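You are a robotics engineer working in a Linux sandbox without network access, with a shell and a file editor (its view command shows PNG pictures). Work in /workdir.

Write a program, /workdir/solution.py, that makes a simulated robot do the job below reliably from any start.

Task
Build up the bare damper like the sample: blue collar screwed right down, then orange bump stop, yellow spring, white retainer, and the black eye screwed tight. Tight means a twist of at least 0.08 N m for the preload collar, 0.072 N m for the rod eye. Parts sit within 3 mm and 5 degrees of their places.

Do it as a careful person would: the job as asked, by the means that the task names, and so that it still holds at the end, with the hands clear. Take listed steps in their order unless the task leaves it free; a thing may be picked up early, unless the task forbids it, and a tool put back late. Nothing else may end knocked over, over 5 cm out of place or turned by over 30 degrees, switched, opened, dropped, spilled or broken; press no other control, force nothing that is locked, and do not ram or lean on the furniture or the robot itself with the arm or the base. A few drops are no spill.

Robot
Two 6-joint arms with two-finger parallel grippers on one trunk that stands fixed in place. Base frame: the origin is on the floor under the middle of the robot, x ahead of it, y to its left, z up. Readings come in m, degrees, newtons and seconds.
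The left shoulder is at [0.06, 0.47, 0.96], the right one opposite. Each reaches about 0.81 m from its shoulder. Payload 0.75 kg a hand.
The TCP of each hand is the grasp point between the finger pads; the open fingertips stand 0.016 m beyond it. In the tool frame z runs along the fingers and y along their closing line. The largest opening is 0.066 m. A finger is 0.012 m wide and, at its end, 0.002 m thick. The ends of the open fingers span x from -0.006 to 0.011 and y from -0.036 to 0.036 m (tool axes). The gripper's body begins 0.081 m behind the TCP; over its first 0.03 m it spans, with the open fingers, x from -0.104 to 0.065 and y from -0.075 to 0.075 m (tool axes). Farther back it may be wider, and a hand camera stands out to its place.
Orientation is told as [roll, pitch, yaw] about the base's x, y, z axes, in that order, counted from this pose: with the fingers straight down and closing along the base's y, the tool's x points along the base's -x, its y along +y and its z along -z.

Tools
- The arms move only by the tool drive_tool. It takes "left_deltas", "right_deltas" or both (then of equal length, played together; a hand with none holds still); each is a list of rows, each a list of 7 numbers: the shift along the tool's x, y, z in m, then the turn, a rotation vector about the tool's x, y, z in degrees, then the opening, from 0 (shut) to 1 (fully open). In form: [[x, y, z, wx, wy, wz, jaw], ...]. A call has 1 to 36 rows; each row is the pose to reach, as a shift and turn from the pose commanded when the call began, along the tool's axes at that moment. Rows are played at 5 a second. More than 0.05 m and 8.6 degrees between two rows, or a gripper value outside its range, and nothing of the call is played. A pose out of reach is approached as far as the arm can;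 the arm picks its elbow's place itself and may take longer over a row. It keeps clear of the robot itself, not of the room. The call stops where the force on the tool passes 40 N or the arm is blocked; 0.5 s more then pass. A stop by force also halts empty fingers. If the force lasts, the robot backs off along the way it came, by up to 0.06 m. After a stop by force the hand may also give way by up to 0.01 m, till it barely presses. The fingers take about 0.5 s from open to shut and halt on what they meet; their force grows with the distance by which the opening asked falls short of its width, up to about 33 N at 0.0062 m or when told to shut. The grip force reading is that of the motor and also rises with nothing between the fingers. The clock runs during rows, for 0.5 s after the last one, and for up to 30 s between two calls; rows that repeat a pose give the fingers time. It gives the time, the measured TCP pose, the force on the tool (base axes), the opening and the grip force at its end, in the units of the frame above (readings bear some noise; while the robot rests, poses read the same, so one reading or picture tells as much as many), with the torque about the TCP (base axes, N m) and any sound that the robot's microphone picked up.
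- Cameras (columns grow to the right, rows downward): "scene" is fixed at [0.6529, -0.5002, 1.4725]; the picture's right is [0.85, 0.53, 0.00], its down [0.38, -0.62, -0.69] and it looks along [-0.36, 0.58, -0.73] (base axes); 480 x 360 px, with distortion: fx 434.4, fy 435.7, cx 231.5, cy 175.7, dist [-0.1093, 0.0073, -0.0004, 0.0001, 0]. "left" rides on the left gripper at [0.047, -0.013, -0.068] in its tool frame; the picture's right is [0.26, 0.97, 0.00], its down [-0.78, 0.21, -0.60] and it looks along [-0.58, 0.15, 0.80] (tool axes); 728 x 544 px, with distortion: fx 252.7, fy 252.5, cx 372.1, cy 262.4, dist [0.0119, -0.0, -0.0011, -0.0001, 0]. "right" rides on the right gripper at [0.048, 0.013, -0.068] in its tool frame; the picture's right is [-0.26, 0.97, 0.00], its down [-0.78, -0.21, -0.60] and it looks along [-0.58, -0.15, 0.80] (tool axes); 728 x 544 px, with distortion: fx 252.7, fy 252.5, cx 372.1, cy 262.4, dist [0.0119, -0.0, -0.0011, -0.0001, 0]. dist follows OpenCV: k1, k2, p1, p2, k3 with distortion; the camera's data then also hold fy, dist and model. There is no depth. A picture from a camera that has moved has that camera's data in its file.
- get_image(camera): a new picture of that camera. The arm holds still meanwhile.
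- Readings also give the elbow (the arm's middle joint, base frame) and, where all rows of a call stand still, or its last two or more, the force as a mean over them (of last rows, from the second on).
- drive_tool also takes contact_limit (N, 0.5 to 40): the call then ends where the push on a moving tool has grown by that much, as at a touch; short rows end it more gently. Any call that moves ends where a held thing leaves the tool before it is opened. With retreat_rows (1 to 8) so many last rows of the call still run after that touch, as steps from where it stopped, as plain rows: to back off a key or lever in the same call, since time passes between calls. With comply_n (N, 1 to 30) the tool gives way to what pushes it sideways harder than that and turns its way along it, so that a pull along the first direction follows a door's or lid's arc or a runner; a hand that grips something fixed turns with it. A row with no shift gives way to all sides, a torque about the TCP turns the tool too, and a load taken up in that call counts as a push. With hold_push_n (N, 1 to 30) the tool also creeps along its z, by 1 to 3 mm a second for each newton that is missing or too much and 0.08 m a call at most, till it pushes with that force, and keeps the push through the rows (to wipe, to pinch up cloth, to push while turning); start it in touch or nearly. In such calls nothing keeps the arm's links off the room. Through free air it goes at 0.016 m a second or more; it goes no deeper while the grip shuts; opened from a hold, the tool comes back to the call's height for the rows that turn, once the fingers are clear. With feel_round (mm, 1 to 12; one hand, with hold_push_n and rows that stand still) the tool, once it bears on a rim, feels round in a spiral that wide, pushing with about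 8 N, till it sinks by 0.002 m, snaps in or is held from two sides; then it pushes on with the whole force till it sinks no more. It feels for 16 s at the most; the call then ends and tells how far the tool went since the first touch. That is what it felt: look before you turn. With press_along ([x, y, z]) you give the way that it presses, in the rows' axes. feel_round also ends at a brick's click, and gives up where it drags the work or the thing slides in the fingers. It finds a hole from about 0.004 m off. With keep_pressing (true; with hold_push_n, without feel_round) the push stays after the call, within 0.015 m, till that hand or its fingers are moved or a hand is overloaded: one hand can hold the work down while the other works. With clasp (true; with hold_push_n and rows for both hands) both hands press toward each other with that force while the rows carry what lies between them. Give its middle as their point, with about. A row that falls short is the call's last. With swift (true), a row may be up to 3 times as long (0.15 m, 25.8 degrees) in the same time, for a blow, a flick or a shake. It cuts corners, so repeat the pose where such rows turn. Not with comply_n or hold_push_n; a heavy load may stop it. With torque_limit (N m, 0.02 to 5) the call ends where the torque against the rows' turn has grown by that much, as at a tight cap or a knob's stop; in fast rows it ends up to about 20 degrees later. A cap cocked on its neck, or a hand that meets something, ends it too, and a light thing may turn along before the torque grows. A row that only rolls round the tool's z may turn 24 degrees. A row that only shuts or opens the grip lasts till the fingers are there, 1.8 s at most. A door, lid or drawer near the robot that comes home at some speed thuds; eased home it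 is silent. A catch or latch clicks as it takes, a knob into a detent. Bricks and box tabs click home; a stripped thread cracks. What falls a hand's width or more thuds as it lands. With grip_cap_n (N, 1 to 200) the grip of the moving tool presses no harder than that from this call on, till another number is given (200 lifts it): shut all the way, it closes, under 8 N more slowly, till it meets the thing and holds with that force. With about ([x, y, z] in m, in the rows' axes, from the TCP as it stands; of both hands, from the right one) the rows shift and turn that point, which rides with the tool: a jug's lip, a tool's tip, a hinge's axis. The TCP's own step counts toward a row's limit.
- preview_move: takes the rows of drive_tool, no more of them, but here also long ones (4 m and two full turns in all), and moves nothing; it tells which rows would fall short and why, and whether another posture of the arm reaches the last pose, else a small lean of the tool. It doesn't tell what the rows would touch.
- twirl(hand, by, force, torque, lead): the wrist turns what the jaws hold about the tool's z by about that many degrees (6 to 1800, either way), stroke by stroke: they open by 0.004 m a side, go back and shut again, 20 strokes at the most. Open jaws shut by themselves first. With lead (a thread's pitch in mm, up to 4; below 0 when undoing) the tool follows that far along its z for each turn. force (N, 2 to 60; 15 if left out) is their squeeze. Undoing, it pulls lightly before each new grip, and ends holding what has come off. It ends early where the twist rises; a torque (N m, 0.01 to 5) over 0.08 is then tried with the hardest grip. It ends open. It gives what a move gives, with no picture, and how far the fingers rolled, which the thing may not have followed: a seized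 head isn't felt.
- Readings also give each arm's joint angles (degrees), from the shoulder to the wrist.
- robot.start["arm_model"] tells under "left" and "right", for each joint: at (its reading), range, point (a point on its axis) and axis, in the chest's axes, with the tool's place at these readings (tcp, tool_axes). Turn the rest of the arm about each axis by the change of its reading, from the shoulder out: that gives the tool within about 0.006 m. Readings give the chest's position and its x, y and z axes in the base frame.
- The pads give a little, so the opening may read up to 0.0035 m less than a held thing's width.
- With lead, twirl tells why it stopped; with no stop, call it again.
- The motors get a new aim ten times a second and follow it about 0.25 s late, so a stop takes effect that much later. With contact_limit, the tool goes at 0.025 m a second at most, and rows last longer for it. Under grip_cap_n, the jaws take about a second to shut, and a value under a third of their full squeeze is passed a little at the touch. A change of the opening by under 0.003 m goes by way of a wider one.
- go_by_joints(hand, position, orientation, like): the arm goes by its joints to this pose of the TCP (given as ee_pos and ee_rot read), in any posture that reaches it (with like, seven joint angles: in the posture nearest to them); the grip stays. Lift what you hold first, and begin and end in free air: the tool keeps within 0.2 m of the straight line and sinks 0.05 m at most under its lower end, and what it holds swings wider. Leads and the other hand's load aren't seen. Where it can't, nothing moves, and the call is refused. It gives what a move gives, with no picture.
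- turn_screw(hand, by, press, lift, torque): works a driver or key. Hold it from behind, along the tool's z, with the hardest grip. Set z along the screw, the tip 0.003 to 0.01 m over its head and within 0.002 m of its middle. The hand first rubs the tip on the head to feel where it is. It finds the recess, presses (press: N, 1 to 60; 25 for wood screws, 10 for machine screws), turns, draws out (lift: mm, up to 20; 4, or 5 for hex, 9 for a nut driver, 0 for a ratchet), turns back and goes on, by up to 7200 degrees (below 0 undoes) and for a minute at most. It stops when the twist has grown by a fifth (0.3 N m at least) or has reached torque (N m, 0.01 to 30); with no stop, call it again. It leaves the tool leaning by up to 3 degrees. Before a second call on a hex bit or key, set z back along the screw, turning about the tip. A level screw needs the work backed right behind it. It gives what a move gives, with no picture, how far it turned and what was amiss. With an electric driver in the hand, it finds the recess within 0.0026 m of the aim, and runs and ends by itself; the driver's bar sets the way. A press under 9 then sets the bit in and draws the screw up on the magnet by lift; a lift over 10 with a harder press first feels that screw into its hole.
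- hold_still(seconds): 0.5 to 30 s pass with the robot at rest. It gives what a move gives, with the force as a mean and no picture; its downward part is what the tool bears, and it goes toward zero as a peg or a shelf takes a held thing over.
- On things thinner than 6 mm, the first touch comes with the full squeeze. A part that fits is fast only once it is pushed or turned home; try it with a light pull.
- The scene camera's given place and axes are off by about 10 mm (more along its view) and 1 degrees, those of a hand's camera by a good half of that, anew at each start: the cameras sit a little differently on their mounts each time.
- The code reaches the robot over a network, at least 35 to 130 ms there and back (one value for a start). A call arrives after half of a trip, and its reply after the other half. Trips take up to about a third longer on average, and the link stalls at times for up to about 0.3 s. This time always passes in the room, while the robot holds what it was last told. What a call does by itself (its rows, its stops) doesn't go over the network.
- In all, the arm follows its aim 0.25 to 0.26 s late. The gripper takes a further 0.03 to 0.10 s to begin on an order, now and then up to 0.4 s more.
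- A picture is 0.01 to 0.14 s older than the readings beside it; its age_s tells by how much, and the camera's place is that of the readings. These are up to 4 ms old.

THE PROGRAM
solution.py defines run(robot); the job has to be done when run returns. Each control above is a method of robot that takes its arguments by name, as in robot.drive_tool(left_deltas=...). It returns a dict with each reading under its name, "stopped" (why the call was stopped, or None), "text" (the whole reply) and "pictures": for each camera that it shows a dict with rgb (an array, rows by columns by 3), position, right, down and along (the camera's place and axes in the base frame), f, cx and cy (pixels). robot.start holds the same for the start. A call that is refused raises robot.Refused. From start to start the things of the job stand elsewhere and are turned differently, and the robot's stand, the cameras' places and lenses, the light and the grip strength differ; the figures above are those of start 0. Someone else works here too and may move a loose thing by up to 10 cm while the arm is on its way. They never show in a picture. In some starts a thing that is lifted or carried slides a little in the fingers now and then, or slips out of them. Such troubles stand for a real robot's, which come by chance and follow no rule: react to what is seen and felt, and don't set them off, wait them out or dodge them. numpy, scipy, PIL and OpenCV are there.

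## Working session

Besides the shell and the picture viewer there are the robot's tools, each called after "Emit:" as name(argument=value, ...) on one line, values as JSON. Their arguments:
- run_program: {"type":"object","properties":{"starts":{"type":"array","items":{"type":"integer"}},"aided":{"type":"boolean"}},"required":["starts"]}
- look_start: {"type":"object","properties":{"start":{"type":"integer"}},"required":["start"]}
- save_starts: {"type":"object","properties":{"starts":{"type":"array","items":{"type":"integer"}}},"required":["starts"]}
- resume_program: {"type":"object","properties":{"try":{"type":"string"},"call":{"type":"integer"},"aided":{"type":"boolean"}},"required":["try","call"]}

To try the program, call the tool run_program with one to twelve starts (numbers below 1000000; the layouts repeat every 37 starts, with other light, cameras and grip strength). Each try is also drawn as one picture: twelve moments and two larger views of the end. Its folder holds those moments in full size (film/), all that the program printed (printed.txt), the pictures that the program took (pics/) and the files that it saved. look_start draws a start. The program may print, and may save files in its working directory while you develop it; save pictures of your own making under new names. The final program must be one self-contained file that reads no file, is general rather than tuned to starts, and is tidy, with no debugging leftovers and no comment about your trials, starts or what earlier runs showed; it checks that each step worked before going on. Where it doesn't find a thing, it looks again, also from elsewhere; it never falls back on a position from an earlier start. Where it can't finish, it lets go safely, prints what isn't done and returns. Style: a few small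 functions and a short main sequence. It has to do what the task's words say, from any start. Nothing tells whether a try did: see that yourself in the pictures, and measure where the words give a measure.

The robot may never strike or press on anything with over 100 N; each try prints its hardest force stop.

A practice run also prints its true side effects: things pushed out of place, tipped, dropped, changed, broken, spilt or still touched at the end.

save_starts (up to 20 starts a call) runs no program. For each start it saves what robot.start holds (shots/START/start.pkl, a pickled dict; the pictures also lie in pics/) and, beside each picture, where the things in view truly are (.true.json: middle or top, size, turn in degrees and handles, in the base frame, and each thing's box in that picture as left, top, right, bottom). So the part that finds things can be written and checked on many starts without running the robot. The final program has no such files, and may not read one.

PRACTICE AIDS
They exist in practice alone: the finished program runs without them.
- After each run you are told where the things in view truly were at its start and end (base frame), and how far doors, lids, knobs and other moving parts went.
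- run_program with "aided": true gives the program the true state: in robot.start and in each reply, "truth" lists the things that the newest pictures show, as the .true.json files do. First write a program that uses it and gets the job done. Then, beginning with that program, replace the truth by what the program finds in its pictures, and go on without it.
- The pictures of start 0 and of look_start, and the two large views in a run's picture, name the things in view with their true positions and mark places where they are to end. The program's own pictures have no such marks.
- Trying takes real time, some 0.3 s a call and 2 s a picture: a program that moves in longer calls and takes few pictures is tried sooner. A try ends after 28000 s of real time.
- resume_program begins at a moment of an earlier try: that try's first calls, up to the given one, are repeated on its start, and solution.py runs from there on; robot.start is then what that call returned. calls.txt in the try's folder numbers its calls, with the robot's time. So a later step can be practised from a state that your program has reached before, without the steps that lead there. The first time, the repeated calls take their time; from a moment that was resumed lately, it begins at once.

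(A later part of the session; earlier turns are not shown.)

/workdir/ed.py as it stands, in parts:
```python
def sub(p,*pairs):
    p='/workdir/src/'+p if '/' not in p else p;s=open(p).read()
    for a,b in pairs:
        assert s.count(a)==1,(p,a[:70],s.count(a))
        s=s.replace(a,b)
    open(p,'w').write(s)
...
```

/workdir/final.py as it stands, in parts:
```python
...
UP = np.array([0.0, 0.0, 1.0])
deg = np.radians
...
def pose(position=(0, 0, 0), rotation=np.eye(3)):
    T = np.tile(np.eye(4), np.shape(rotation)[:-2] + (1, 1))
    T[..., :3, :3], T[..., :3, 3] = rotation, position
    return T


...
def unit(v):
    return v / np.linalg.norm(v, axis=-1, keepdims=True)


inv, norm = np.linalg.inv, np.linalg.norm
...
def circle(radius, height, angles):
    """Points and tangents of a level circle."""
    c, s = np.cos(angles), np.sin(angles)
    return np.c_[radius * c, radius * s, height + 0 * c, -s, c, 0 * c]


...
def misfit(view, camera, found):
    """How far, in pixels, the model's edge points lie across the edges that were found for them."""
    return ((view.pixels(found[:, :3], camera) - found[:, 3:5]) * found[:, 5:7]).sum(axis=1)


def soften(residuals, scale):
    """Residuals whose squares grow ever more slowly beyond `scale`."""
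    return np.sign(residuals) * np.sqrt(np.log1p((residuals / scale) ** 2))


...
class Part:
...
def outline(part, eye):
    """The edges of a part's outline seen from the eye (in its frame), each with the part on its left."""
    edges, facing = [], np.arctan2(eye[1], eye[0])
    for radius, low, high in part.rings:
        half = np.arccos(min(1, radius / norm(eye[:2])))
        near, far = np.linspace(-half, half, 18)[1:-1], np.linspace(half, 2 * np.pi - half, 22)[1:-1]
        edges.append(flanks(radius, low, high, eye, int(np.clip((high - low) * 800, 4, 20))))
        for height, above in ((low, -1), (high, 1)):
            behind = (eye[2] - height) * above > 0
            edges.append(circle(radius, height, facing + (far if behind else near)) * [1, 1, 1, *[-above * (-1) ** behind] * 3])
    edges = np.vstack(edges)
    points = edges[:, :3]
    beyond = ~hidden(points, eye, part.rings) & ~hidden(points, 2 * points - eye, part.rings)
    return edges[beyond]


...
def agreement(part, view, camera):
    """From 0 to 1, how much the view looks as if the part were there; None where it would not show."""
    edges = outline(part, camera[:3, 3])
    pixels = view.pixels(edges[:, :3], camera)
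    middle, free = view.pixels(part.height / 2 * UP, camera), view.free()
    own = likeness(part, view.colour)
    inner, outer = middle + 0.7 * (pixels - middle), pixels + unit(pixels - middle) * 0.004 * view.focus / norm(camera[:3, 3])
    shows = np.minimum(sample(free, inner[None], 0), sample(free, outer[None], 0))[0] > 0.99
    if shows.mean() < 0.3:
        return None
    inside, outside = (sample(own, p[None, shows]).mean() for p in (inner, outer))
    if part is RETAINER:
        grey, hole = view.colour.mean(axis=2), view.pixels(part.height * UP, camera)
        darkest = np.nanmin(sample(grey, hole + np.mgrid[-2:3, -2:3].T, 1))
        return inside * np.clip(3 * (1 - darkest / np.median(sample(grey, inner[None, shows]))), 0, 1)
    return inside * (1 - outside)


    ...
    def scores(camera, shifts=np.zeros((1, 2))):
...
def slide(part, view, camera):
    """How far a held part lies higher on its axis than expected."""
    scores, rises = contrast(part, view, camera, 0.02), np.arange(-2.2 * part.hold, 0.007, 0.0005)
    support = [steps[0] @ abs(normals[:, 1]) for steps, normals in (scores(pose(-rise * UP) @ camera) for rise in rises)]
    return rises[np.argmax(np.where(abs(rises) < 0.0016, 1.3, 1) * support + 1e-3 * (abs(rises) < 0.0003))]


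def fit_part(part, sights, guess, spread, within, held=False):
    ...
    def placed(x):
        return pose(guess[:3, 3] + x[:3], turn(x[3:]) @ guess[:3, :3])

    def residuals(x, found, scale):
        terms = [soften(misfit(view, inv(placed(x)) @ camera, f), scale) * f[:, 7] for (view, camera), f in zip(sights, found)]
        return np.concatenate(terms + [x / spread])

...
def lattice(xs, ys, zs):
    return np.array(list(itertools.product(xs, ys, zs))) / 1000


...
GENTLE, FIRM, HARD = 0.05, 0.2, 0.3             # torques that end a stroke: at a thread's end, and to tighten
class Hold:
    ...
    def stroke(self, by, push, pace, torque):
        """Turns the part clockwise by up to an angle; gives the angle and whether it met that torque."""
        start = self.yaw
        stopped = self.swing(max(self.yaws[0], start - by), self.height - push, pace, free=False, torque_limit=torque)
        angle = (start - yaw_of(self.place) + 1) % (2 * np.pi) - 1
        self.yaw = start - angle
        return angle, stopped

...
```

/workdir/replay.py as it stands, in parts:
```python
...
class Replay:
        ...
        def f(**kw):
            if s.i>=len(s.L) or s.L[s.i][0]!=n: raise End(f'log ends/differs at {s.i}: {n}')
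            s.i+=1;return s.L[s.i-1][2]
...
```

```bash
cd /workdir && cat src/60_plan.py src/70_hold.py
```

```text
# ---------------------------------------------------------------- choosing grasps

LEANS = (25, 15, 35, 45, 5)                     # degrees by which the fingers point away from the camera's side
PAD = 0.003                                     # the middle of the pads along the tool's x
TRUNK = np.array([0.14, np.inf, 0.84])          # the robot's body lies behind and under this corner


def grasp(part, lean):
    """The tool's pose in the frame of the part that it holds."""
    axes = attitude(0, -lean, 0)
    height = part.tips + part.hold * np.cos(deg(lean)) + 0.005 * np.sin(deg(lean))
    return pose(height * UP - axes @ [PAD, 0, 0.016 - part.hold], axes)


def spot(place, yaw, rise=0):
    """An upright frame at a place, or some way over it."""
    return pose(np.asarray(place) + rise * UP, turn(yaw * UP))


def lattice(xs, ys, zs):
    return np.array(list(itertools.product(xs, ys, zs))) / 1000


HAND = np.vstack([lattice((-20, 8, 35), range(-75, 76, 15), (-78, -100)), lattice((45, 58, 70), (-30, -10, 10, 30), (-62, -90)),
                  lattice((-104, -80, -55), (-22, 0, 22), (-100, -135)),
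                  lattice((-35, 0, 35), (-40, 0, 40), range(-120, -241, -30))])


def hand_points(opening):
    """Points on the hand, in the tool's frame."""
    finger = np.vstack([lattice(np.linspace(-3 - 25 * s, 9 + 22 * s, 3), (0, 2 + 22 * s), [16 - 70 * s])
                        for s in np.linspace(0, 1, 8)]) + [0, opening / 2, 0]
    return np.vstack([finger, finger * [1, -1, 1], HAND])


def clearance(arm, T, points, posts):
    """The least room between the hand and forearm and the robot or upright posts (rows of x, y, radius, top)."""
    forearm = arm.points[1] + np.outer(np.linspace(0.7, 1, 7), arm.wrist(T)) - 0.035 * UP
    points = np.r_[carry(T, points), forearm]
    posts = posts[norm(posts[:, :2] - T[:2, 3], axis=1) < 0.3]
    aside = norm(points[:, None, :2] - posts[:, :2], axis=2) - posts[:, 2]
    from_trunk = norm(np.maximum(points - TRUNK, 0), axis=1).min() - 0.035
    return np.maximum(aside, points[:, 2:] - TABLE - posts[:, 3]).min(initial=from_trunk)


def crowding(room):
    return np.inf if room < 0.002 else 3 * max(0, 1 - room / 0.014)


def best_pick(arm, part, place, lean, posts, misses=()):
    """The cost and yaw of the best way to stand the hand round a part on the table, shunning ways that missed."""
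    best, hold, points = (np.inf, 0), grasp(part, lean), hand_points(2 * part.radius + 0.018)
    for swing in sorted(range(-120, 121, 15), key=abs):
        yaw, cost = arm.heading(place) + deg(swing), abs(swing) / 90
        cost += sum(by is arm and norm(at - place) < 0.015 and abs(way - yaw) < deg(40) for by, at, way in misses)
        poses = [spot(place, yaw, rise) @ hold for rise in (0, 0.03, 0.07, 0.11, 0.15)]
        if cost < best[0] and max(map(arm.overreach, poses[:2])) < 0 and all(map(arm.bent, poses)):
            cost += crowding(min(clearance(arm, arm.drawn_in(T), points, posts) for T in poses))
            best = min(best, (cost, yaw))
    return best


def mount_yaws(arm, part, foot, lean, posts):
    """The widest run of yaws at which the hand can lead a part from over the rod down to its seat."""
    hold, points, runs = grasp(part, lean), hand_points(2 * part.radius + 0.02), [[]]
    if part is COLLAR and lean < LEANS[0]:
        return []                               # the rod would meet the gripper's body
    span = 110 if part is HEAD else 75
    for yaw in arm.heading(foot) + deg(np.arange(-span, span + 1, 5)):
        low, high = (spot(foot, yaw, rise) @ hold for rise in (part.seat, ROD[2] + 0.015))
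        if max(map(arm.overreach, (low, high))) < 0 and arm.bent(low) and clearance(arm, low, points, posts) > 0.012:
            runs[-1].append(yaw)
        else:
            runs.append([])
    return max(runs, key=len)


def mount_cost(part, yaws):
    if len(yaws) < (13 if part in (COLLAR, EYE) else 3):
        return np.inf
    return max(0, 2.5 - yaws[-1] + yaws[0]) * (1.5 if part in (COLLAR, EYE) else 0.5)


# ---------------------------------------------------------------- a part in the hand

IN_HAND = [0.0012, 0.0003, 0.0012, 0.01, 0.01, 0.01]
SPOTS = np.mgrid[-5:5.1:0.25, -4:4.1:0.25].reshape(2, -1).T / 1000     # away from the camera, and across
SHOULDER = 0.118                                # where the rod's thread ends
SWAY = deg([0.7, 0, 0, 0, 0, 0])
PITCH = 0.001                                   # of both threads
GENTLE, FIRM, HARD = 0.05, 0.2, 0.3             # torques that end a stroke: at a thread's end, and to tighten


class Hold:
    """A part between the fingers of an arm, and the work on the damper with it."""

    def __init__(self, calibration, arm, part, lean, yaws=(0,)):
        self.calibration, self.arm, self.part, self.lean, self.yaws = calibration, arm, part, lean, yaws
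        self.seat = inv(grasp(part, lean))      # the part's pose in the tool's frame
        self.foot, self.yaw = calibration.stand(0)[:3, 3], self.middle

    @property
    def middle(self):
        return self.yaws[len(self.yaws) // 2]

    @property
    def place(self):
        return self.arm.tool @ self.seat

    @property
    def height(self):
        return self.place[2, 3] - self.foot[2]

    def at(self, height, yaw=None, aside=(0, 0)):
        """The tool's pose for the part on the damper's axis."""
        return spot(self.foot, self.yaw if yaw is None else yaw, height) @ pose((*aside, 0)) @ inv(self.seat)

    def holds(self):
        return self.arm.jaw == 0 and abs(self.arm.width - self.part.width) < 0.003

    def feel(self):
        if not self.holds():
            raise Failed("it is not in the fingers")

    def look(self):
        """Follows any slide of the part in the fingers."""
        self.feel()
        view = View(self.arm)
        rise = slide(self.part, view, inv(self.seat) @ view.mount)
        before = self.seat[:3, 3].copy()  # dev
        self.seat = self.seat @ pose(rise * (abs(rise) > 0.002) * UP)
        self.seat[1, 3] = 0
        self.seat[:3, 3] = fit_part(self.part, [(view, view.mount)], self.seat, IN_HAND, 0.0015, held=True)[:3, 3]
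        risen = (grasp(self.part, self.lean) @ self.seat)[2, 3]
        print('  in hand', round(rise * 1000, 1), ((self.seat[:3, 3] - before) @ self.seat[:3, :3] * 1000).round(1), round(risen * 1000, 1), TRUTH(self.part, self.place))  # dev
        if abs(risen) > max(self.part.hold, 0.0045):
            raise Failed("it slid in the fingers")
        return view

    def sight(self, view):
        """Finds the damper's axis at the part's height anew; gives the damper's pose."""
        height = self.place[2, 3] - TABLE
        stand = self.calibration.sight(view, [(self.part.radius, height, height + self.part.height)])
        self.foot = carry(stand, (height - 0.012) * UP) - (height - 0.012) * UP
        return stand

    def lower(self, height, pace=0.004, **options):
        self.arm.move(self.at(height), pace, rest=2, **options)
        self.feel()

    def peck(self, top, aside):
        """Lines the part up just over a height and lets the shoulder alone lower it; True if it goes on."""
        arm, point = self.arm, self.seat[:3, 3]
        T, J = arm.jacobian(arm.q + arm.errors[:6])
        way = J[:3, 1] + np.cross(J[3:, 1], T[:3, :3] @ point)
        entry = carry(self.at(top, aside=aside), point)
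        arm.settle(entry + 0.005 * way / way[2], point, within=(0.0006, 0.002), tries=6)
        before = self.place[:3, 3]  # dev
        arm.lead[1:3] = 1, 0
        aim = np.r_[arm.aim[0], (arm.q + arm.lag(arm.lead))[1:3], arm.aim[3:]]
        sink = self.height - top + 0.004
        for count in range(6):
            height, aim[1], sink = self.height, aim[1] - sink / way[2], 0.003
            arm.drive([(arm.aim + aim) / 2] + [aim] * 3, free=False)
            print('  peck', (aside * 1000).round(1), ((before - self.foot) @ turn(self.yaw * UP) * 1000).round(1), ((self.place[:3, 3] - self.foot) @ turn(self.yaw * UP) * 1000).round(1))  # dev
            if self.height < top - 0.0025:
                return True
            if count >= 2 and height - self.height < 0.0003:
                break
        return False

    def caught(self):
        """True if the rod keeps the part from following the arm from side to side; then that is where it is."""
        self.lower(ROD[2] - 0.007, free=False)
        aim, places = self.arm.aim, []
        for way in (1, -1, 0):
            self.arm.drive([aim + way * SWAY] * 3, free=False)
            places.append(self.place[:3, 3])
        print('  sway', (norm((places[0] - places[1])[:2]) * 1000).round(1), ((np.mean(places, axis=0) - self.foot) @ turn(self.yaw * UP) * 1000).round(1), TRUTH(self.part))  # dev
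        if norm((places[0] - places[1])[:2]) > 0.55 * SWAY[0] * norm((self.foot - self.arm.points[1])[:2]):
            return False
        self.seat[:3, 3] += (self.foot - np.mean(places, axis=0)) * [1, 1, 0] @ self.arm.tool[:3, :3]
        return True

    def slip_over(self, top):
        """Brings the part's hole over what ends at that height, each time trying the likeliest spot that is left."""
        odds, drift = np.exp(-0.5 * norm(SPOTS / (0.0016, 0.0012), axis=1) ** 2), np.zeros(2)
        for count in range(16):
            self.lower(top + 0.011, free=count == 0)
            if count % 2 == 0:
                self.sight(self.look())
            aside = SPOTS[odds.argmax()]
            if self.peck(top, aside - drift) and (top < ROD[2] or self.caught()):
                return
            landed = carry(inv(spot(self.foot, self.yaw)), self.place[:3, 3])[:2]
            odds *= 1 - 0.75 * np.exp(-(norm(SPOTS - landed, axis=1) / 0.001) ** 4)
            drift += np.clip(landed - aside, -0.002, 0.002) / 2
        raise Failed("it does not go on")

    def swing(self, yaw, height, pace=7.5, **options):
        """Turns the hand about the damper's axis, by `pace` degrees a row; True if it met resistance."""
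        start, last = self.height, self.yaw + (yaw_of(self.place) - self.yaw + np.pi) % (2 * np.pi) - np.pi
        steps = np.linspace(0, 1, int(abs(yaw - last) / deg(pace)) + 2)[1:]
        self.yaw = yaw
        poses = [self.at(start + (height - start) * min(1, 3 * s), last + s * (yaw - last)) for s in steps]
        return self.arm.follow(poses, **options)

    def let_go(self):
        self.arm.grip(2 * self.part.radius + 0.014)
        self.seat = inv(grasp(self.part, self.lean))

    def take(self, height, yaw):
        """Grips the part where it sits on the damper."""
        height -= 0.0015 * (self.part is COLLAR)
        self.swing(yaw, height + 0.001)
        self.arm.settle(self.foot + height * UP, self.seat[:3, 3], within=(0.0015, 0.0028))
        self.arm.grip(0)

    def stroke(self, by, push, pace, torque):
        """Turns the part clockwise by up to an angle; gives the angle and whether it met that torque."""
        start = self.yaw
        stopped = self.swing(max(self.yaws[0], start - by), self.height - push, pace, free=False, torque_limit=torque)
        angle = (start - yaw_of(self.place) + 1) % (2 * np.pi) - 1
        self.yaw = start - angle
        return angle, stopped

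    def screw(self, left):
        """Turns the part down by about so far: till two gentle strokes in a row stop, then three times firmly."""
        tight, stopped = 0, False
        for count in range(60):
            if tight < 2:
                angle, stopped = self.stroke(deg(60) if stopped or left < 0 else np.pi, 0.003 if count < 3 else 0.001, 7.5, GENTLE)
            else:
                angle, stopped = self.stroke(deg(50), 0, 3, FIRM)
            left -= PITCH * angle / (2 * np.pi)
            tight = tight + 1 if stopped or (tight >= 2 and left < 0.001) else 0
            print('  stroke', count, tight, ((self.place[:3, 3] - self.foot) * 1000).round(1), round(np.degrees(angle)), round(left * 1000, 1), self.arm.width, 'stop' * stopped, TRUTH(self.part))  # dev
            if tight == 5:
                return
            if left < -0.004:
                break
            self.let_go()
            self.take(self.part.seat + max(0, left), self.yaws[-1])
            self.feel()
        raise Failed("it does not get tight")

    def sweep(self):
        """Works round the eye's head from one end of the hand's range; True after two strokes on its flats."""
        yaw, strokes = self.yaws[-1], 0
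        while strokes < 2 and yaw > self.yaws[0] + deg(12):
            self.take(HEAD.seat, yaw)
            flat = 0.005 < self.arm.width < 0.012
            before, width = TRUTH(EYE), self.arm.width  # dev
            self.stroke(deg(25), 0.001, 3, HARD)
            print('  head', width, self.arm.width, round(np.degrees(self.yaw)), 'stop' * bool(self.arm.reply['stopped']), before, TRUTH(EYE))  # dev
            yaw, strokes = self.yaw if flat else yaw - deg(25), strokes + flat
            self.let_go()
        return strokes == 2

    def work_past(self, height, times):
        """Presses the part down to a height, twisting it to and fro so that it comes off any edge that it hangs on."""
        for count in range(10):
            yaw = np.clip(self.middle + deg(30) * (-1) ** count, self.yaws[0], self.yaws[-1])
            extra = 0.001 * count * (self.height > height)
            self.swing(yaw, min(self.height, height) - 0.004 - extra, free=False)
            self.feel()
            print('  twist', ((self.place[:3, 3] - self.foot) * 1000).round(1), self.arm.reply[self.arm.name + '_ft_force'], TRUTH(self.part), TRUTH(SPRING))  # dev
            times -= self.height < height
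            if not times:
                return True
        return False

    def lead_down(self, height):
        """Leads the part from a height on the damper down to its seat; False if it is felt to hang on the way."""
        part = self.part
        if part is RETAINER:
            return self.work_past(part.seat + 0.0017, 2 if height > SHOULDER else 6)
        if part is STOP and self.height > SHOULDER - 0.004 and not self.work_past(SHOULDER - 0.004, 1):
            return False
        if part is SPRING:
            self.lower(part.seat + 0.009, free=False)
            self.sight(self.look())
            self.arm.settle(self.foot + (part.seat + 0.004) * UP, self.seat[:3, 3], (0.0006, 0.003), 5, free=False)
        self.lower(min(self.height, part.seat + part.thread) - 0.001, free=False)
        print('  down', ((self.place[:3, 3] - self.foot) * 1000).round(1), TRUTH(part))  # dev
        if part.thread:
            self.screw(min(height - part.seat, part.thread))
        return True

    def seen_height(self):
        view = View(self.arm)
        return height_on_rod(self.part, view, inv(self.sight(view)) @ view.camera)

    def regrip(self, height):
        """Takes hold of the part again where it is seen to lie on the damper."""
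        self.take(height, self.middle)
        self.feel()
        self.seat = self.seat @ pose((height - self.height) * UP)

    def work_home(self, height):
        """Brings the part down from a height, lets go, and sees that it sits on its seat."""
        for _ in range(4):
            down = self.lead_down(height)
            felt = self.height  # dev
            self.let_go()
            height = self.seen_height()
            print('  seen', down, round((height - self.part.seat) * 1000, 1), round((felt - self.part.seat) * 1000, 1), TRUTH(self.part))  # dev
            if down and height < self.part.seat + 0.002:
                return
            self.regrip(height)
        raise Failed("it does not come down to its seat")
```

```bash
cd /workdir && cat src/80_job.py; cat dev_solution.py; cat ed.py; cat build.py
```

```text
# ---------------------------------------------------------------- the job

SURVEY = [((0.30, 0.20, 1.02), (0, -15, -20)), ((0.28, 0.10, 1.00), (0, -20, 5)), ((0.36, 0.06, 0.97), (0, -10, 45)),
          ((0.34, 0.00, 0.98), (0, -5, -55)), ((0.42, 0.10, 0.97), (15, 10, -45)), ((0.45, 0.12, 0.98), (0, -15, -100)),
          ((0.50, 0.20, 0.98), (0, -20, -140)), ((0.32, 0.22, 0.96), (0, -35, -55))]      # for the left arm
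VARIED = [((0, 0, 0), 0), ((-0.03, 0.03, 0), 15), ((0.02, -0.03, 0), -15)]              # shifts and turns of those
CLEAR = 0.175                                   # height over the table at which things may pass anywhere
ATTEMPTS = 6
ON_TABLE = [0.01, 0.01, 0.001, 1e-4, 1e-4, 1e-4]


def mirrored(arm, position, angles):
    return pose(np.multiply(position, [1, arm.side, 1]), attitude(*np.multiply(angles, [arm.side, 1, arm.side])))


class Bench:
    """What is known of the arms and of the things on the table."""

    def __init__(self, robot):
        self.arms = [Arm(robot, "right"), Arm(robot, "left")]
        self.places, self.clutter, self.bare = {}, np.zeros((0, 4)), []
        self.mounted, self.brought, self.misses, self.tours = [], None, [], 0

    def park(self, arm):
        home = mirrored(arm, (0.25, 0.38, 1.05), (0, 0, 0))
        if norm(gap(home, arm.tool)[:3]) > 0.05:
            arm.move(home, pace=0.045)

    def use(self, arm):
        self.park(self.arms[arm is self.arms[0]])

    def look_round(self):
        """Pictures of the table from both hands, each time from somewhat other places."""
        shift, spin = VARIED[self.tours % len(VARIED)]
        self.tours, views = self.tours + 1, []
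        for arm in self.arms:
            self.use(arm)
            for position, angles in SURVEY:
                station = mirrored(arm, np.add(position, shift), np.add(angles, (0, 0, spin)))
                arm.move(arm.drawn_in(station), pace=0.045, jaw=OPENING, rest=4)
                views.append(View(arm))
        return views

    def survey(self):
        """Finds the errors of the arms, the two stands and the parts."""
        for _ in VARIED:
            with suppress(Failed):
                views = self.look_round()
                self.calibration = Calibration(self.arms, views)
                self.calibration.place_stands(*find_stands(views, GRID, top_view(views, GRID, 0.006)))
                return self.take_stock(views)
        raise Failed("the damper and the sample were not both found")

    def take_stock(self, views):
        """Finds the parts that are still loose, what else stands in the hands' way, and where the table is bare."""
        top, self.places = top_view(views, GRID, 0.009), {}
        for part in PARTS[len(self.mounted):]:
            for score, place in rank_places(part, views, top, self.calibration.stands)[:1]:
                print('  stock', part.name, round(score, 2), TRUTH(part, place))  # dev
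                if score > 0.42:
                    self.places[part] = place[:3, 3]
        cells = GRID[::8, ::8][(cv2.blur(top[..., 0], (5, 5)) < 0.5)[::8, ::8] & (top[::8, ::8, 0] > 0)]
        for x, y, radius, _ in self.posts(clutter=False):
            cells = cells[norm(cells - (x, y), axis=1) > radius + 0.008]
        self.clutter = np.c_[cells, np.tile([0.006, 0.055], (len(cells), 1))]
        bare = cv2.blur(likeness(RETAINER, top), (70, 70), borderType=cv2.BORDER_CONSTANT) > 0.93
        self.bare = GRID[::40, ::40][bare[::40, ::40]]

    @property
    def foot(self):
        """The middle of the damper's stand, on the table."""
        return self.calibration.stand(0)[:3, 3]

    def posts(self, without=None, damper=True, clutter=True):
        """What stands on the table, as rows of x, y, radius and top."""
        rows = [(*place[:2], part.radius + 0.001, part.height) for part, place in self.places.items()
                if part is not without]
        for k in range(not damper, 2):
            shapes = [(0.044, 0.008), (BLOCK[0], BLOCK[2]), (CAP[0], BODY[2]), (ROD[0], ROD[2])]
            shapes += [(radius, top) for radius, _, top in self.calibration.covers[k]]
            rows += [(*self.calibration.stands[k, :2], *shape) for shape in shapes]
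        return np.vstack([rows] + [self.clutter] * clutter)

    def plan(self, part, place):
        """The cheapest way to bring a part from a place to the damper: its cost, the hold, the yaw at the table."""
        best = np.inf, None, None
        for arm, lean in itertools.product(self.arms, LEANS):
            yaws = mount_yaws(arm, part, self.foot, lean, self.posts(part, damper=False))
            cost, yaw = mount_cost(part, yaws) + abs(lean - LEANS[0]) / 12, None
            if cost < best[0] and place is not None:
                extra, yaw = best_pick(arm, part, place, lean, self.posts(part), self.misses)
                cost += extra
            if cost < best[0]:
                best = cost, Hold(self.calibration, arm, part, lean, yaws), yaw
        return best

    def set_out(self, part):
        """If a part stands awkwardly for the hand that is to mount it, first sets it down in the open."""
        place, posts = self.places[part], self.posts(part)
        direct = self.plan(part, place)[0]
        if direct < 2:
            return
        picks = [(*best_pick(arm, part, place, lean, posts, self.misses), arm, lean)
                 for arm in self.arms for lean in LEANS]
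        cost, yaw, arm, lean = min(picks, key=lambda pick: pick[0] + abs(pick[3] - LEANS[0]) / 40)
        spots = [np.r_[xy, TABLE] for xy in self.bare if (norm(posts[:, :2] - xy, axis=1) - posts[:, 2]).min() > 0.04]
        for free in sorted(spots, key=lambda free: norm(free - self.foot * [0.7, 1, 1]))[:25]:
            extra, free_yaw = best_pick(arm, part, free, lean, posts)
            if extra < 1 and cost + extra + 1 + self.plan(part, free)[0] < min(direct, cost + 5):
                print(part.name, 'set out', round(direct, 2), round(cost, 2), arm.name, lean, free)  # dev
                held = Hold(self.calibration, arm, part, lean)
                self.bring(held, yaw, lambda: self.put_down(held, spot(free, free_yaw)))
                self.withdraw(arm)
                self.places[part] = free
                return

    def travel(self, arm, T, below=0.02, **options):
        """Goes to a pose over all things; `below` is how far the load hangs under the TCP."""
        height = TABLE + CLEAR + below
        for end in (arm.tool, T):
            arm.move(arm.drawn_in(pose(max(0, height - end[2, 3]) * UP) @ end), **options)
        arm.move(T, rest=3, **options)

    def withdraw(self, arm):
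        """Opens the fingers and lifts the hand straight up."""
        for _ in range(3):
            with suppress(Failed):
                if arm.jaw == 0:
                    arm.grip(arm.width + 0.016)
                rise = TABLE + CLEAR + 0.02 - arm.tool[2, 3]
                if rise > 0.01:
                    arm.move(arm.drawn_in(pose(rise * UP) @ arm.tool), pace=0.015, free=False)
                return

    def pick(self, held, yaw):
        """Goes down on a part, looking at it on the way, and grips it. Gives the pose in which it stood."""
        arm, part, hold = held.arm, held.part, inv(held.seat)
        place, views = pose(self.places[part]), []
        self.use(arm)
        self.travel(arm, arm.drawn_in(spot(place[:3, 3], yaw, 0.05 if part is SPRING else 0.075) @ hold), jaw=OPENING)
        for rise, within, least in ((0.028, 0.012, 0.4), (0.007, 0.008, 0.3), (0, 0.005, 0.25)):
            views.append(View(arm))
            place = fit_part(part, [(view, view.camera) for view in views], place, ON_TABLE, within)
            matches = [agreement(part, view, inv(place) @ view.camera) or 0 for view in views]
            print('  place', np.round(matches, 2), TRUTH(part, place))  # dev
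            if not (matches[-1] > least and matches[0] > 0.4):
                raise Failed("it is not where it was")
            target = spot(place[:3, 3], yaw, rise) @ hold
            if rise:
                arm.move(target, pace=0.008, rest=2, jaw=2 * part.radius + 0.018)
            arm.settle(target[:3, 3], within=(0.002, 0.004) if rise else (0.0008, 0.001))
        if norm(gap(target, arm.tool)[:3]) > 0.008:
            raise Failed("the hand does not get there")
        arm.grip(0)
        print('  grip', (gap(target, arm.tool) * 1000).round(1), arm.width)  # dev
        held.seat = inv(arm.tool) @ spot(place[:3, 3], yaw)
        held.seat[1, 3] = 0
        held.feel()
        return spot(place[:3, 3], yaw)

    def put_down(self, held, place):
        arm, hold = held.arm, inv(held.seat)
        if norm(held.place[:2, 3] - place[:2, 3]) > 0.015:
            self.travel(arm, arm.drawn_in(pose(0.03 * UP) @ place @ hold), below=hold[2, 3])
        arm.move(pose(0.008 * UP) @ place @ hold, pace=0.008, rest=3)
        arm.move(pose(-0.001 * UP) @ place @ hold, pace=0.003, rest=3, free=False)
        held.let_go()

    def bring(self, held, yaw, deliver):
        """Picks a part up and delivers it; if that fails while it is still held, it is put back."""
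        self.misses.append((held.arm, self.places[held.part], yaw))
        place = self.pick(held, yaw)
        self.misses.clear()
        try:
            held.arm.move(held.arm.drawn_in(pose(0.03 * UP) @ held.arm.tool), pace=0.008, rest=3)
            held.look()
            deliver()
        except Failed:
            if held.holds():
                self.put_down(held, place)
            raise

    def thread_on(self, held):
        """Carries a part to the damper and slips it over the rod."""
        self.travel(held.arm, held.at(ROD[2] + 0.02), below=inv(held.seat)[2, 3])
        self.brought = held.part
        if held.part in (COLLAR, SPRING):
            held.sight(held.look())
        held.slip_over({COLLAR: BODY[2], SPRING: STOP.seat + STOP.height}.get(held.part, ROD[2]))

    def come_to(self, held):
        """Brings the open hand round a part that lies on the damper."""
        self.use(held.arm)
        self.travel(held.arm, held.at(ROD[2] + 0.02), jaw=2 * held.part.radius + 0.02)
        held.arm.move(held.at(held.part.seat + 0.008), pace=0.008, rest=3)

    def tighten_eye(self):
        """Finishes the eye by its flat head, which carries more twist than its shank, with the hands in turn."""
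        holds, posts = [], self.posts(damper=False)
        for arm in self.arms:
            yaws, lean = max(((mount_yaws(arm, HEAD, self.foot, lean, posts), lean) for lean in LEANS[:3]),
                             key=lambda way: len(way[0]))
            holds += [Hold(self.calibration, arm, HEAD, lean, yaws)] if len(yaws) > 12 else []
        for held in 2 * sorted(holds, key=lambda held: -len(held.yaws)):
            print('head plan', held.arm.name, held.lean, np.degrees([held.yaws[0], held.yaws[-1]]).round())  # dev
            self.come_to(held)
            held.sight(View(held.arm))
            tight = held.sweep()
            self.withdraw(held.arm)
            if tight:
                return
        raise Failed("it does not get tight")

    def mount(self, part):
        """Puts a part, from the table or from where it lies on the damper, on its seat."""
        if part in self.places:
            self.set_out(part)
        elif part is not self.brought:
            raise Failed("it was not found")
        cost, held, yaw = self.plan(part, self.places.get(part))
        if held is None:
            raise Failed("no hand can bring it to the damper")
        print(part.name, 'plan', round(cost, 2), held.arm.name, held.lean, yaw and round(np.degrees(yaw)), np.degrees([held.yaws[0], held.yaws[-1]]).round())  # dev
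        if part in self.places:
            self.bring(held, yaw, lambda: self.thread_on(held))
            held.work_home(ROD[2])
        else:
            self.come_to(held)
            height = held.seen_height()
            held.regrip(height)
            held.work_home(height)
        self.withdraw(held.arm)
        self.places.pop(part, None)
        if part is EYE:
            self.tighten_eye()
        self.mounted.append(part)
        self.calibration.covers[0].append((part.radius, part.seat, part.seat + part.height))

    def install(self, part):
        """Mounts one part; after a mishap it looks round and starts again."""
        for _ in range(ATTEMPTS):
            try:
                return self.mount(part)
            except Failed as trouble:
                print(f"The {part.name}: {trouble}.")
                EVENT(part, trouble)  # dev
                for arm in self.arms:
                    self.withdraw(arm)
                self.take_stock(self.look_round())
        raise Failed(f"the {part.name} could not be put on")


def run(robot):
    bench = Bench(robot)
    try:
        bench.survey()
        CHECK('survey', bench)  # dev
        for part in PARTS:
            bench.install(part)
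        print("The damper is built up.")
    except (Failed, robot.Refused) as trouble:
        print(f"Stopped: {trouble}. Not done: {', '.join(part.name for part in PARTS[len(bench.mounted):])}.")
    for arm in bench.arms:
        with suppress(Failed, robot.Refused):
            bench.withdraw(arm)
            bench.park(arm)
import sys
sys.path.insert(0,'/workdir')
import harness

run=harness.wrap(harness.lib.run)
def sub(p,*pairs):
    p='/workdir/src/'+p if '/' not in p else p;s=open(p).read()
    for a,b in pairs:
        assert s.count(a)==1,(p,a[:70],s.count(a))
        s=s.replace(a,b)
    open(p,'w').write(s)
def between(p,a,b,new):
    "replaces from the start of a up to (not including) b; b=None: to the end"
    p='/workdir/src/'+p;s=open(p).read();i=s.index(a);j=s.index(b,i+1) if b else len(s)
    open(p,'w').write(s[:i]+new+s[j:])
"""python build.py [out] : concatenates src/*.py without the dev lines"""
import glob,sys
text=''.join(l for f in sorted(glob.glob('/workdir/src/*.py')) for l in open(f) if not l.rstrip().endswith('# dev'))
out=sys.argv[1] if len(sys.argv)>1 else '/workdir/final.py'
open(out,'w').write(text);compile(text,out,'exec');print(out,text.count('\n'),'lines')
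```

```bash
cd /workdir && cp -r src /tmp/src_v6 && cat > /tmp/e.py <<'EOF'
import sys; sys.path.insert(0,'/workdir')
from ed import *
sub('50_parts.py',
("""            edges.append(circle(radius, height, facing + (far if behind else near)) * [1, 1, 1, *[-above * (-1) ** behind] * 3])
""","""            way = above if behind else -above
            edges.append(circle(radius, height, facing + (far if behind else near)) * [1, 1, 1, way, way, way])
"""),
("""    inner, outer = middle + 0.7 * (pixels - middle), pixels + unit(pixels - middle) * 0.004 * view.focus / norm(camera[:3, 3])
""","""    inner = middle + 0.7 * (pixels - middle)
    outer = pixels + unit(pixels - middle) * 0.004 * view.focus / norm(camera[:3, 3])
"""),
("""    support = [steps[0] @ abs(normals[:, 1]) for steps, normals in (scores(pose(-rise * UP) @ camera) for rise in rises)]
""","""    seen = (scores(pose(-rise * UP) @ camera) for rise in rises)
    support = [steps[0] @ abs(normals[:, 1]) for steps, normals in seen]
"""),
("""        terms = [soften(misfit(view, inv(placed(x)) @ camera, f), scale) * f[:, 7] for (view, camera), f in zip(sights, found)]
""","""        terms = [soften(misfit(view, inv(placed(x)) @ camera, edges), scale) * edges[:, 7]
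                 for (view, camera), edges in zip(sights, found)]
"""))
sub('60_plan.py',
("""HAND = np.vstack([lattice((-20, 8, 35), range(-75, 76, 15), (-78, -100)), lattice((45, 58, 70), (-30, -10, 10, 30), (-62, -90)),
""","""HAND = np.vstack([lattice((-20, 8, 35), range(-75, 76, 15), (-78, -100)),
                  lattice((45, 58, 70), (-30, -10, 10, 30), (-62, -90)),
"""))
sub('70_hold.py',
("""                angle, stopped = self.stroke(deg(60) if stopped or left < 0 else np.pi, 0.003 if count < 3 else 0.001, 7.5, GENTLE)
""","""                by = deg(60) if stopped or left < 0 else np.pi
                angle, stopped = self.stroke(by, 0.003 if count < 3 else 0.001, 7.5, GENTLE)
"""))
EOF
python /tmp/e.py && python build.py && awk 'length>120' final.py; cat harness.py; cp dev_solution.py solution.py
```

```text
/workdir/final.py 1367 lines
"""dev harness: checkpoints for resume_program"""
import pickle,glob,os,sys,traceback,time
import lib
from lib import *
from rec import Rec
def getpart(n): return [p for p in PARTS+[HEAD] if p.name==n][0]
Part.__reduce__=lambda s:(getpart,(s.name,))
class P(pickle.Pickler):
    def persistent_id(s,o): return 'robot' if isinstance(o,Rec) else None
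def calls(robot): return robot.base+len([e for e in robot.log if e[0] not in('note','start') and 'refused' not in e[2]])
def dbg(*a,**k):
    with open('dbg.txt','a') as f: print(*a,file=f,**k)
if "runs" in os.getcwd() or os.path.basename(sys.argv[0]) in ("replay.py",) or not os.path.basename(sys.argv[0]).startswith(("t_","-")): lib.print=dbg
def save(robot,name,state):
    n=calls(robot)
    with open(f'ck_{name}.pkl','wb') as f: P(f).dump((n,state))
    dbg(f'== checkpoint {name} call {n}')
def load(robot,run,name):
    class U(pickle.Unpickler):
        def persistent_load(s,i): return robot
    n,state=U(open(f'/workdir/runs/{run}/ck_{name}.pkl','rb')).load()
    if robot is not None: robot.base=n
    for a in (state if isinstance(state,Bench) else state[0]).arms:
        if not hasattr(a,'band'): a.band=np.array([a.bias-SLACK,a.bias+SLACK]);a.lead=np.zeros(6)
    return state
def wrap(f):
    def run(robot):
        robot=Rec(robot);robot.base=0
        def TRUTH(part,place=None):
            t=tr(robot,TN[part.name])
            if not t: return 'T?'
            if place is None: return f"T{np.round(np.array(t['centre'])*1000).astype(int)} y{t['yaw']:.0f} t{t['tilt']}"
            if sys._getframe(1).f_code.co_name=='pick': lib.GAUGE[part.name]=carry(place,(0.037 if part is SPRING else part.height/2)*UP)-t['centre']
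            return f"E{((carry(place,(0.037 if part is SPRING else part.height/2)*UP)-t['centre'])*1000).round(1)} t{t['tilt']}/{np.degrees(np.arccos(min(1,place[2,2]))):.0f}"
        lib.TRUTH=TRUTH
        lib.CHECK=lambda n,state:save(robot,n,state)
        def EVENT(part,trouble):
            last=[e for e in robot.log if e[0]=='drive_tool' and 'time' in e[2]][-1]
            h='left' if 'left_deltas' in last[1] else 'right'
            m=f"!! call {calls(robot)} {part.name}: {trouble} hand z{last[2][h+'_ee_pos'][2]} {TRUTH(part)}";print(m);dbg(m)
        lib.EVENT=EVENT
        try: f(robot)
        except Exception as e: dbg(traceback.format_exc());print(repr(e))
        robot.save()
        print(' | '.join(p.name.split()[-1]+' '+TRUTH(p) for p in PARTS))
    return run
def tr(robot,name):
    for t in robot.truth or []:
        if t['name']==name: return t
TN={'blue collar':'preload collar','orange bump stop':'bump stop','yellow spring':'coil spring','white retainer':'spring retainer','black rod eye':'rod eye'}
def tell(robot,part,label=''):
    t=tr(robot,TN[part.name])
    print('  TRUTH',label,part.name,t and {k:t[k] for k in('centre','yaw','tilt','foot_top_z')})
_drive=Arm.play
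def drive(s,aims,*a,**k):
    q0,a0=s.q.copy(),s.aim.copy()
    r=_drive(s,aims,*a,**k)
    if isinstance(s.robot,Rec): s.robot.note('drive',s.name,a0,np.array(aims),q0,s.q.copy(),s.band.copy())
    return r
Arm.play=drive
lib.EXTRA=0
_look=Hold.look
def look(s):
    robot=s.arm.robot;before=s.seat.copy();view=_look(s)
    if isinstance(robot,Rec):
        if not hasattr(s,'first'): s.first=before
        with open('looks.pkl','ab') as f: pickle.dump(dict(n=calls(robot),part=s.part.name,before=before,after=s.seat.copy(),first=s.first,tool=s.arm.tool,truth=tr(robot,TN[s.part.name]),gauge=lib.GAUGE.get(s.part.name),lean=s.lean),f)
    return view
Hold.look=look
lib.GAUGE={}
```

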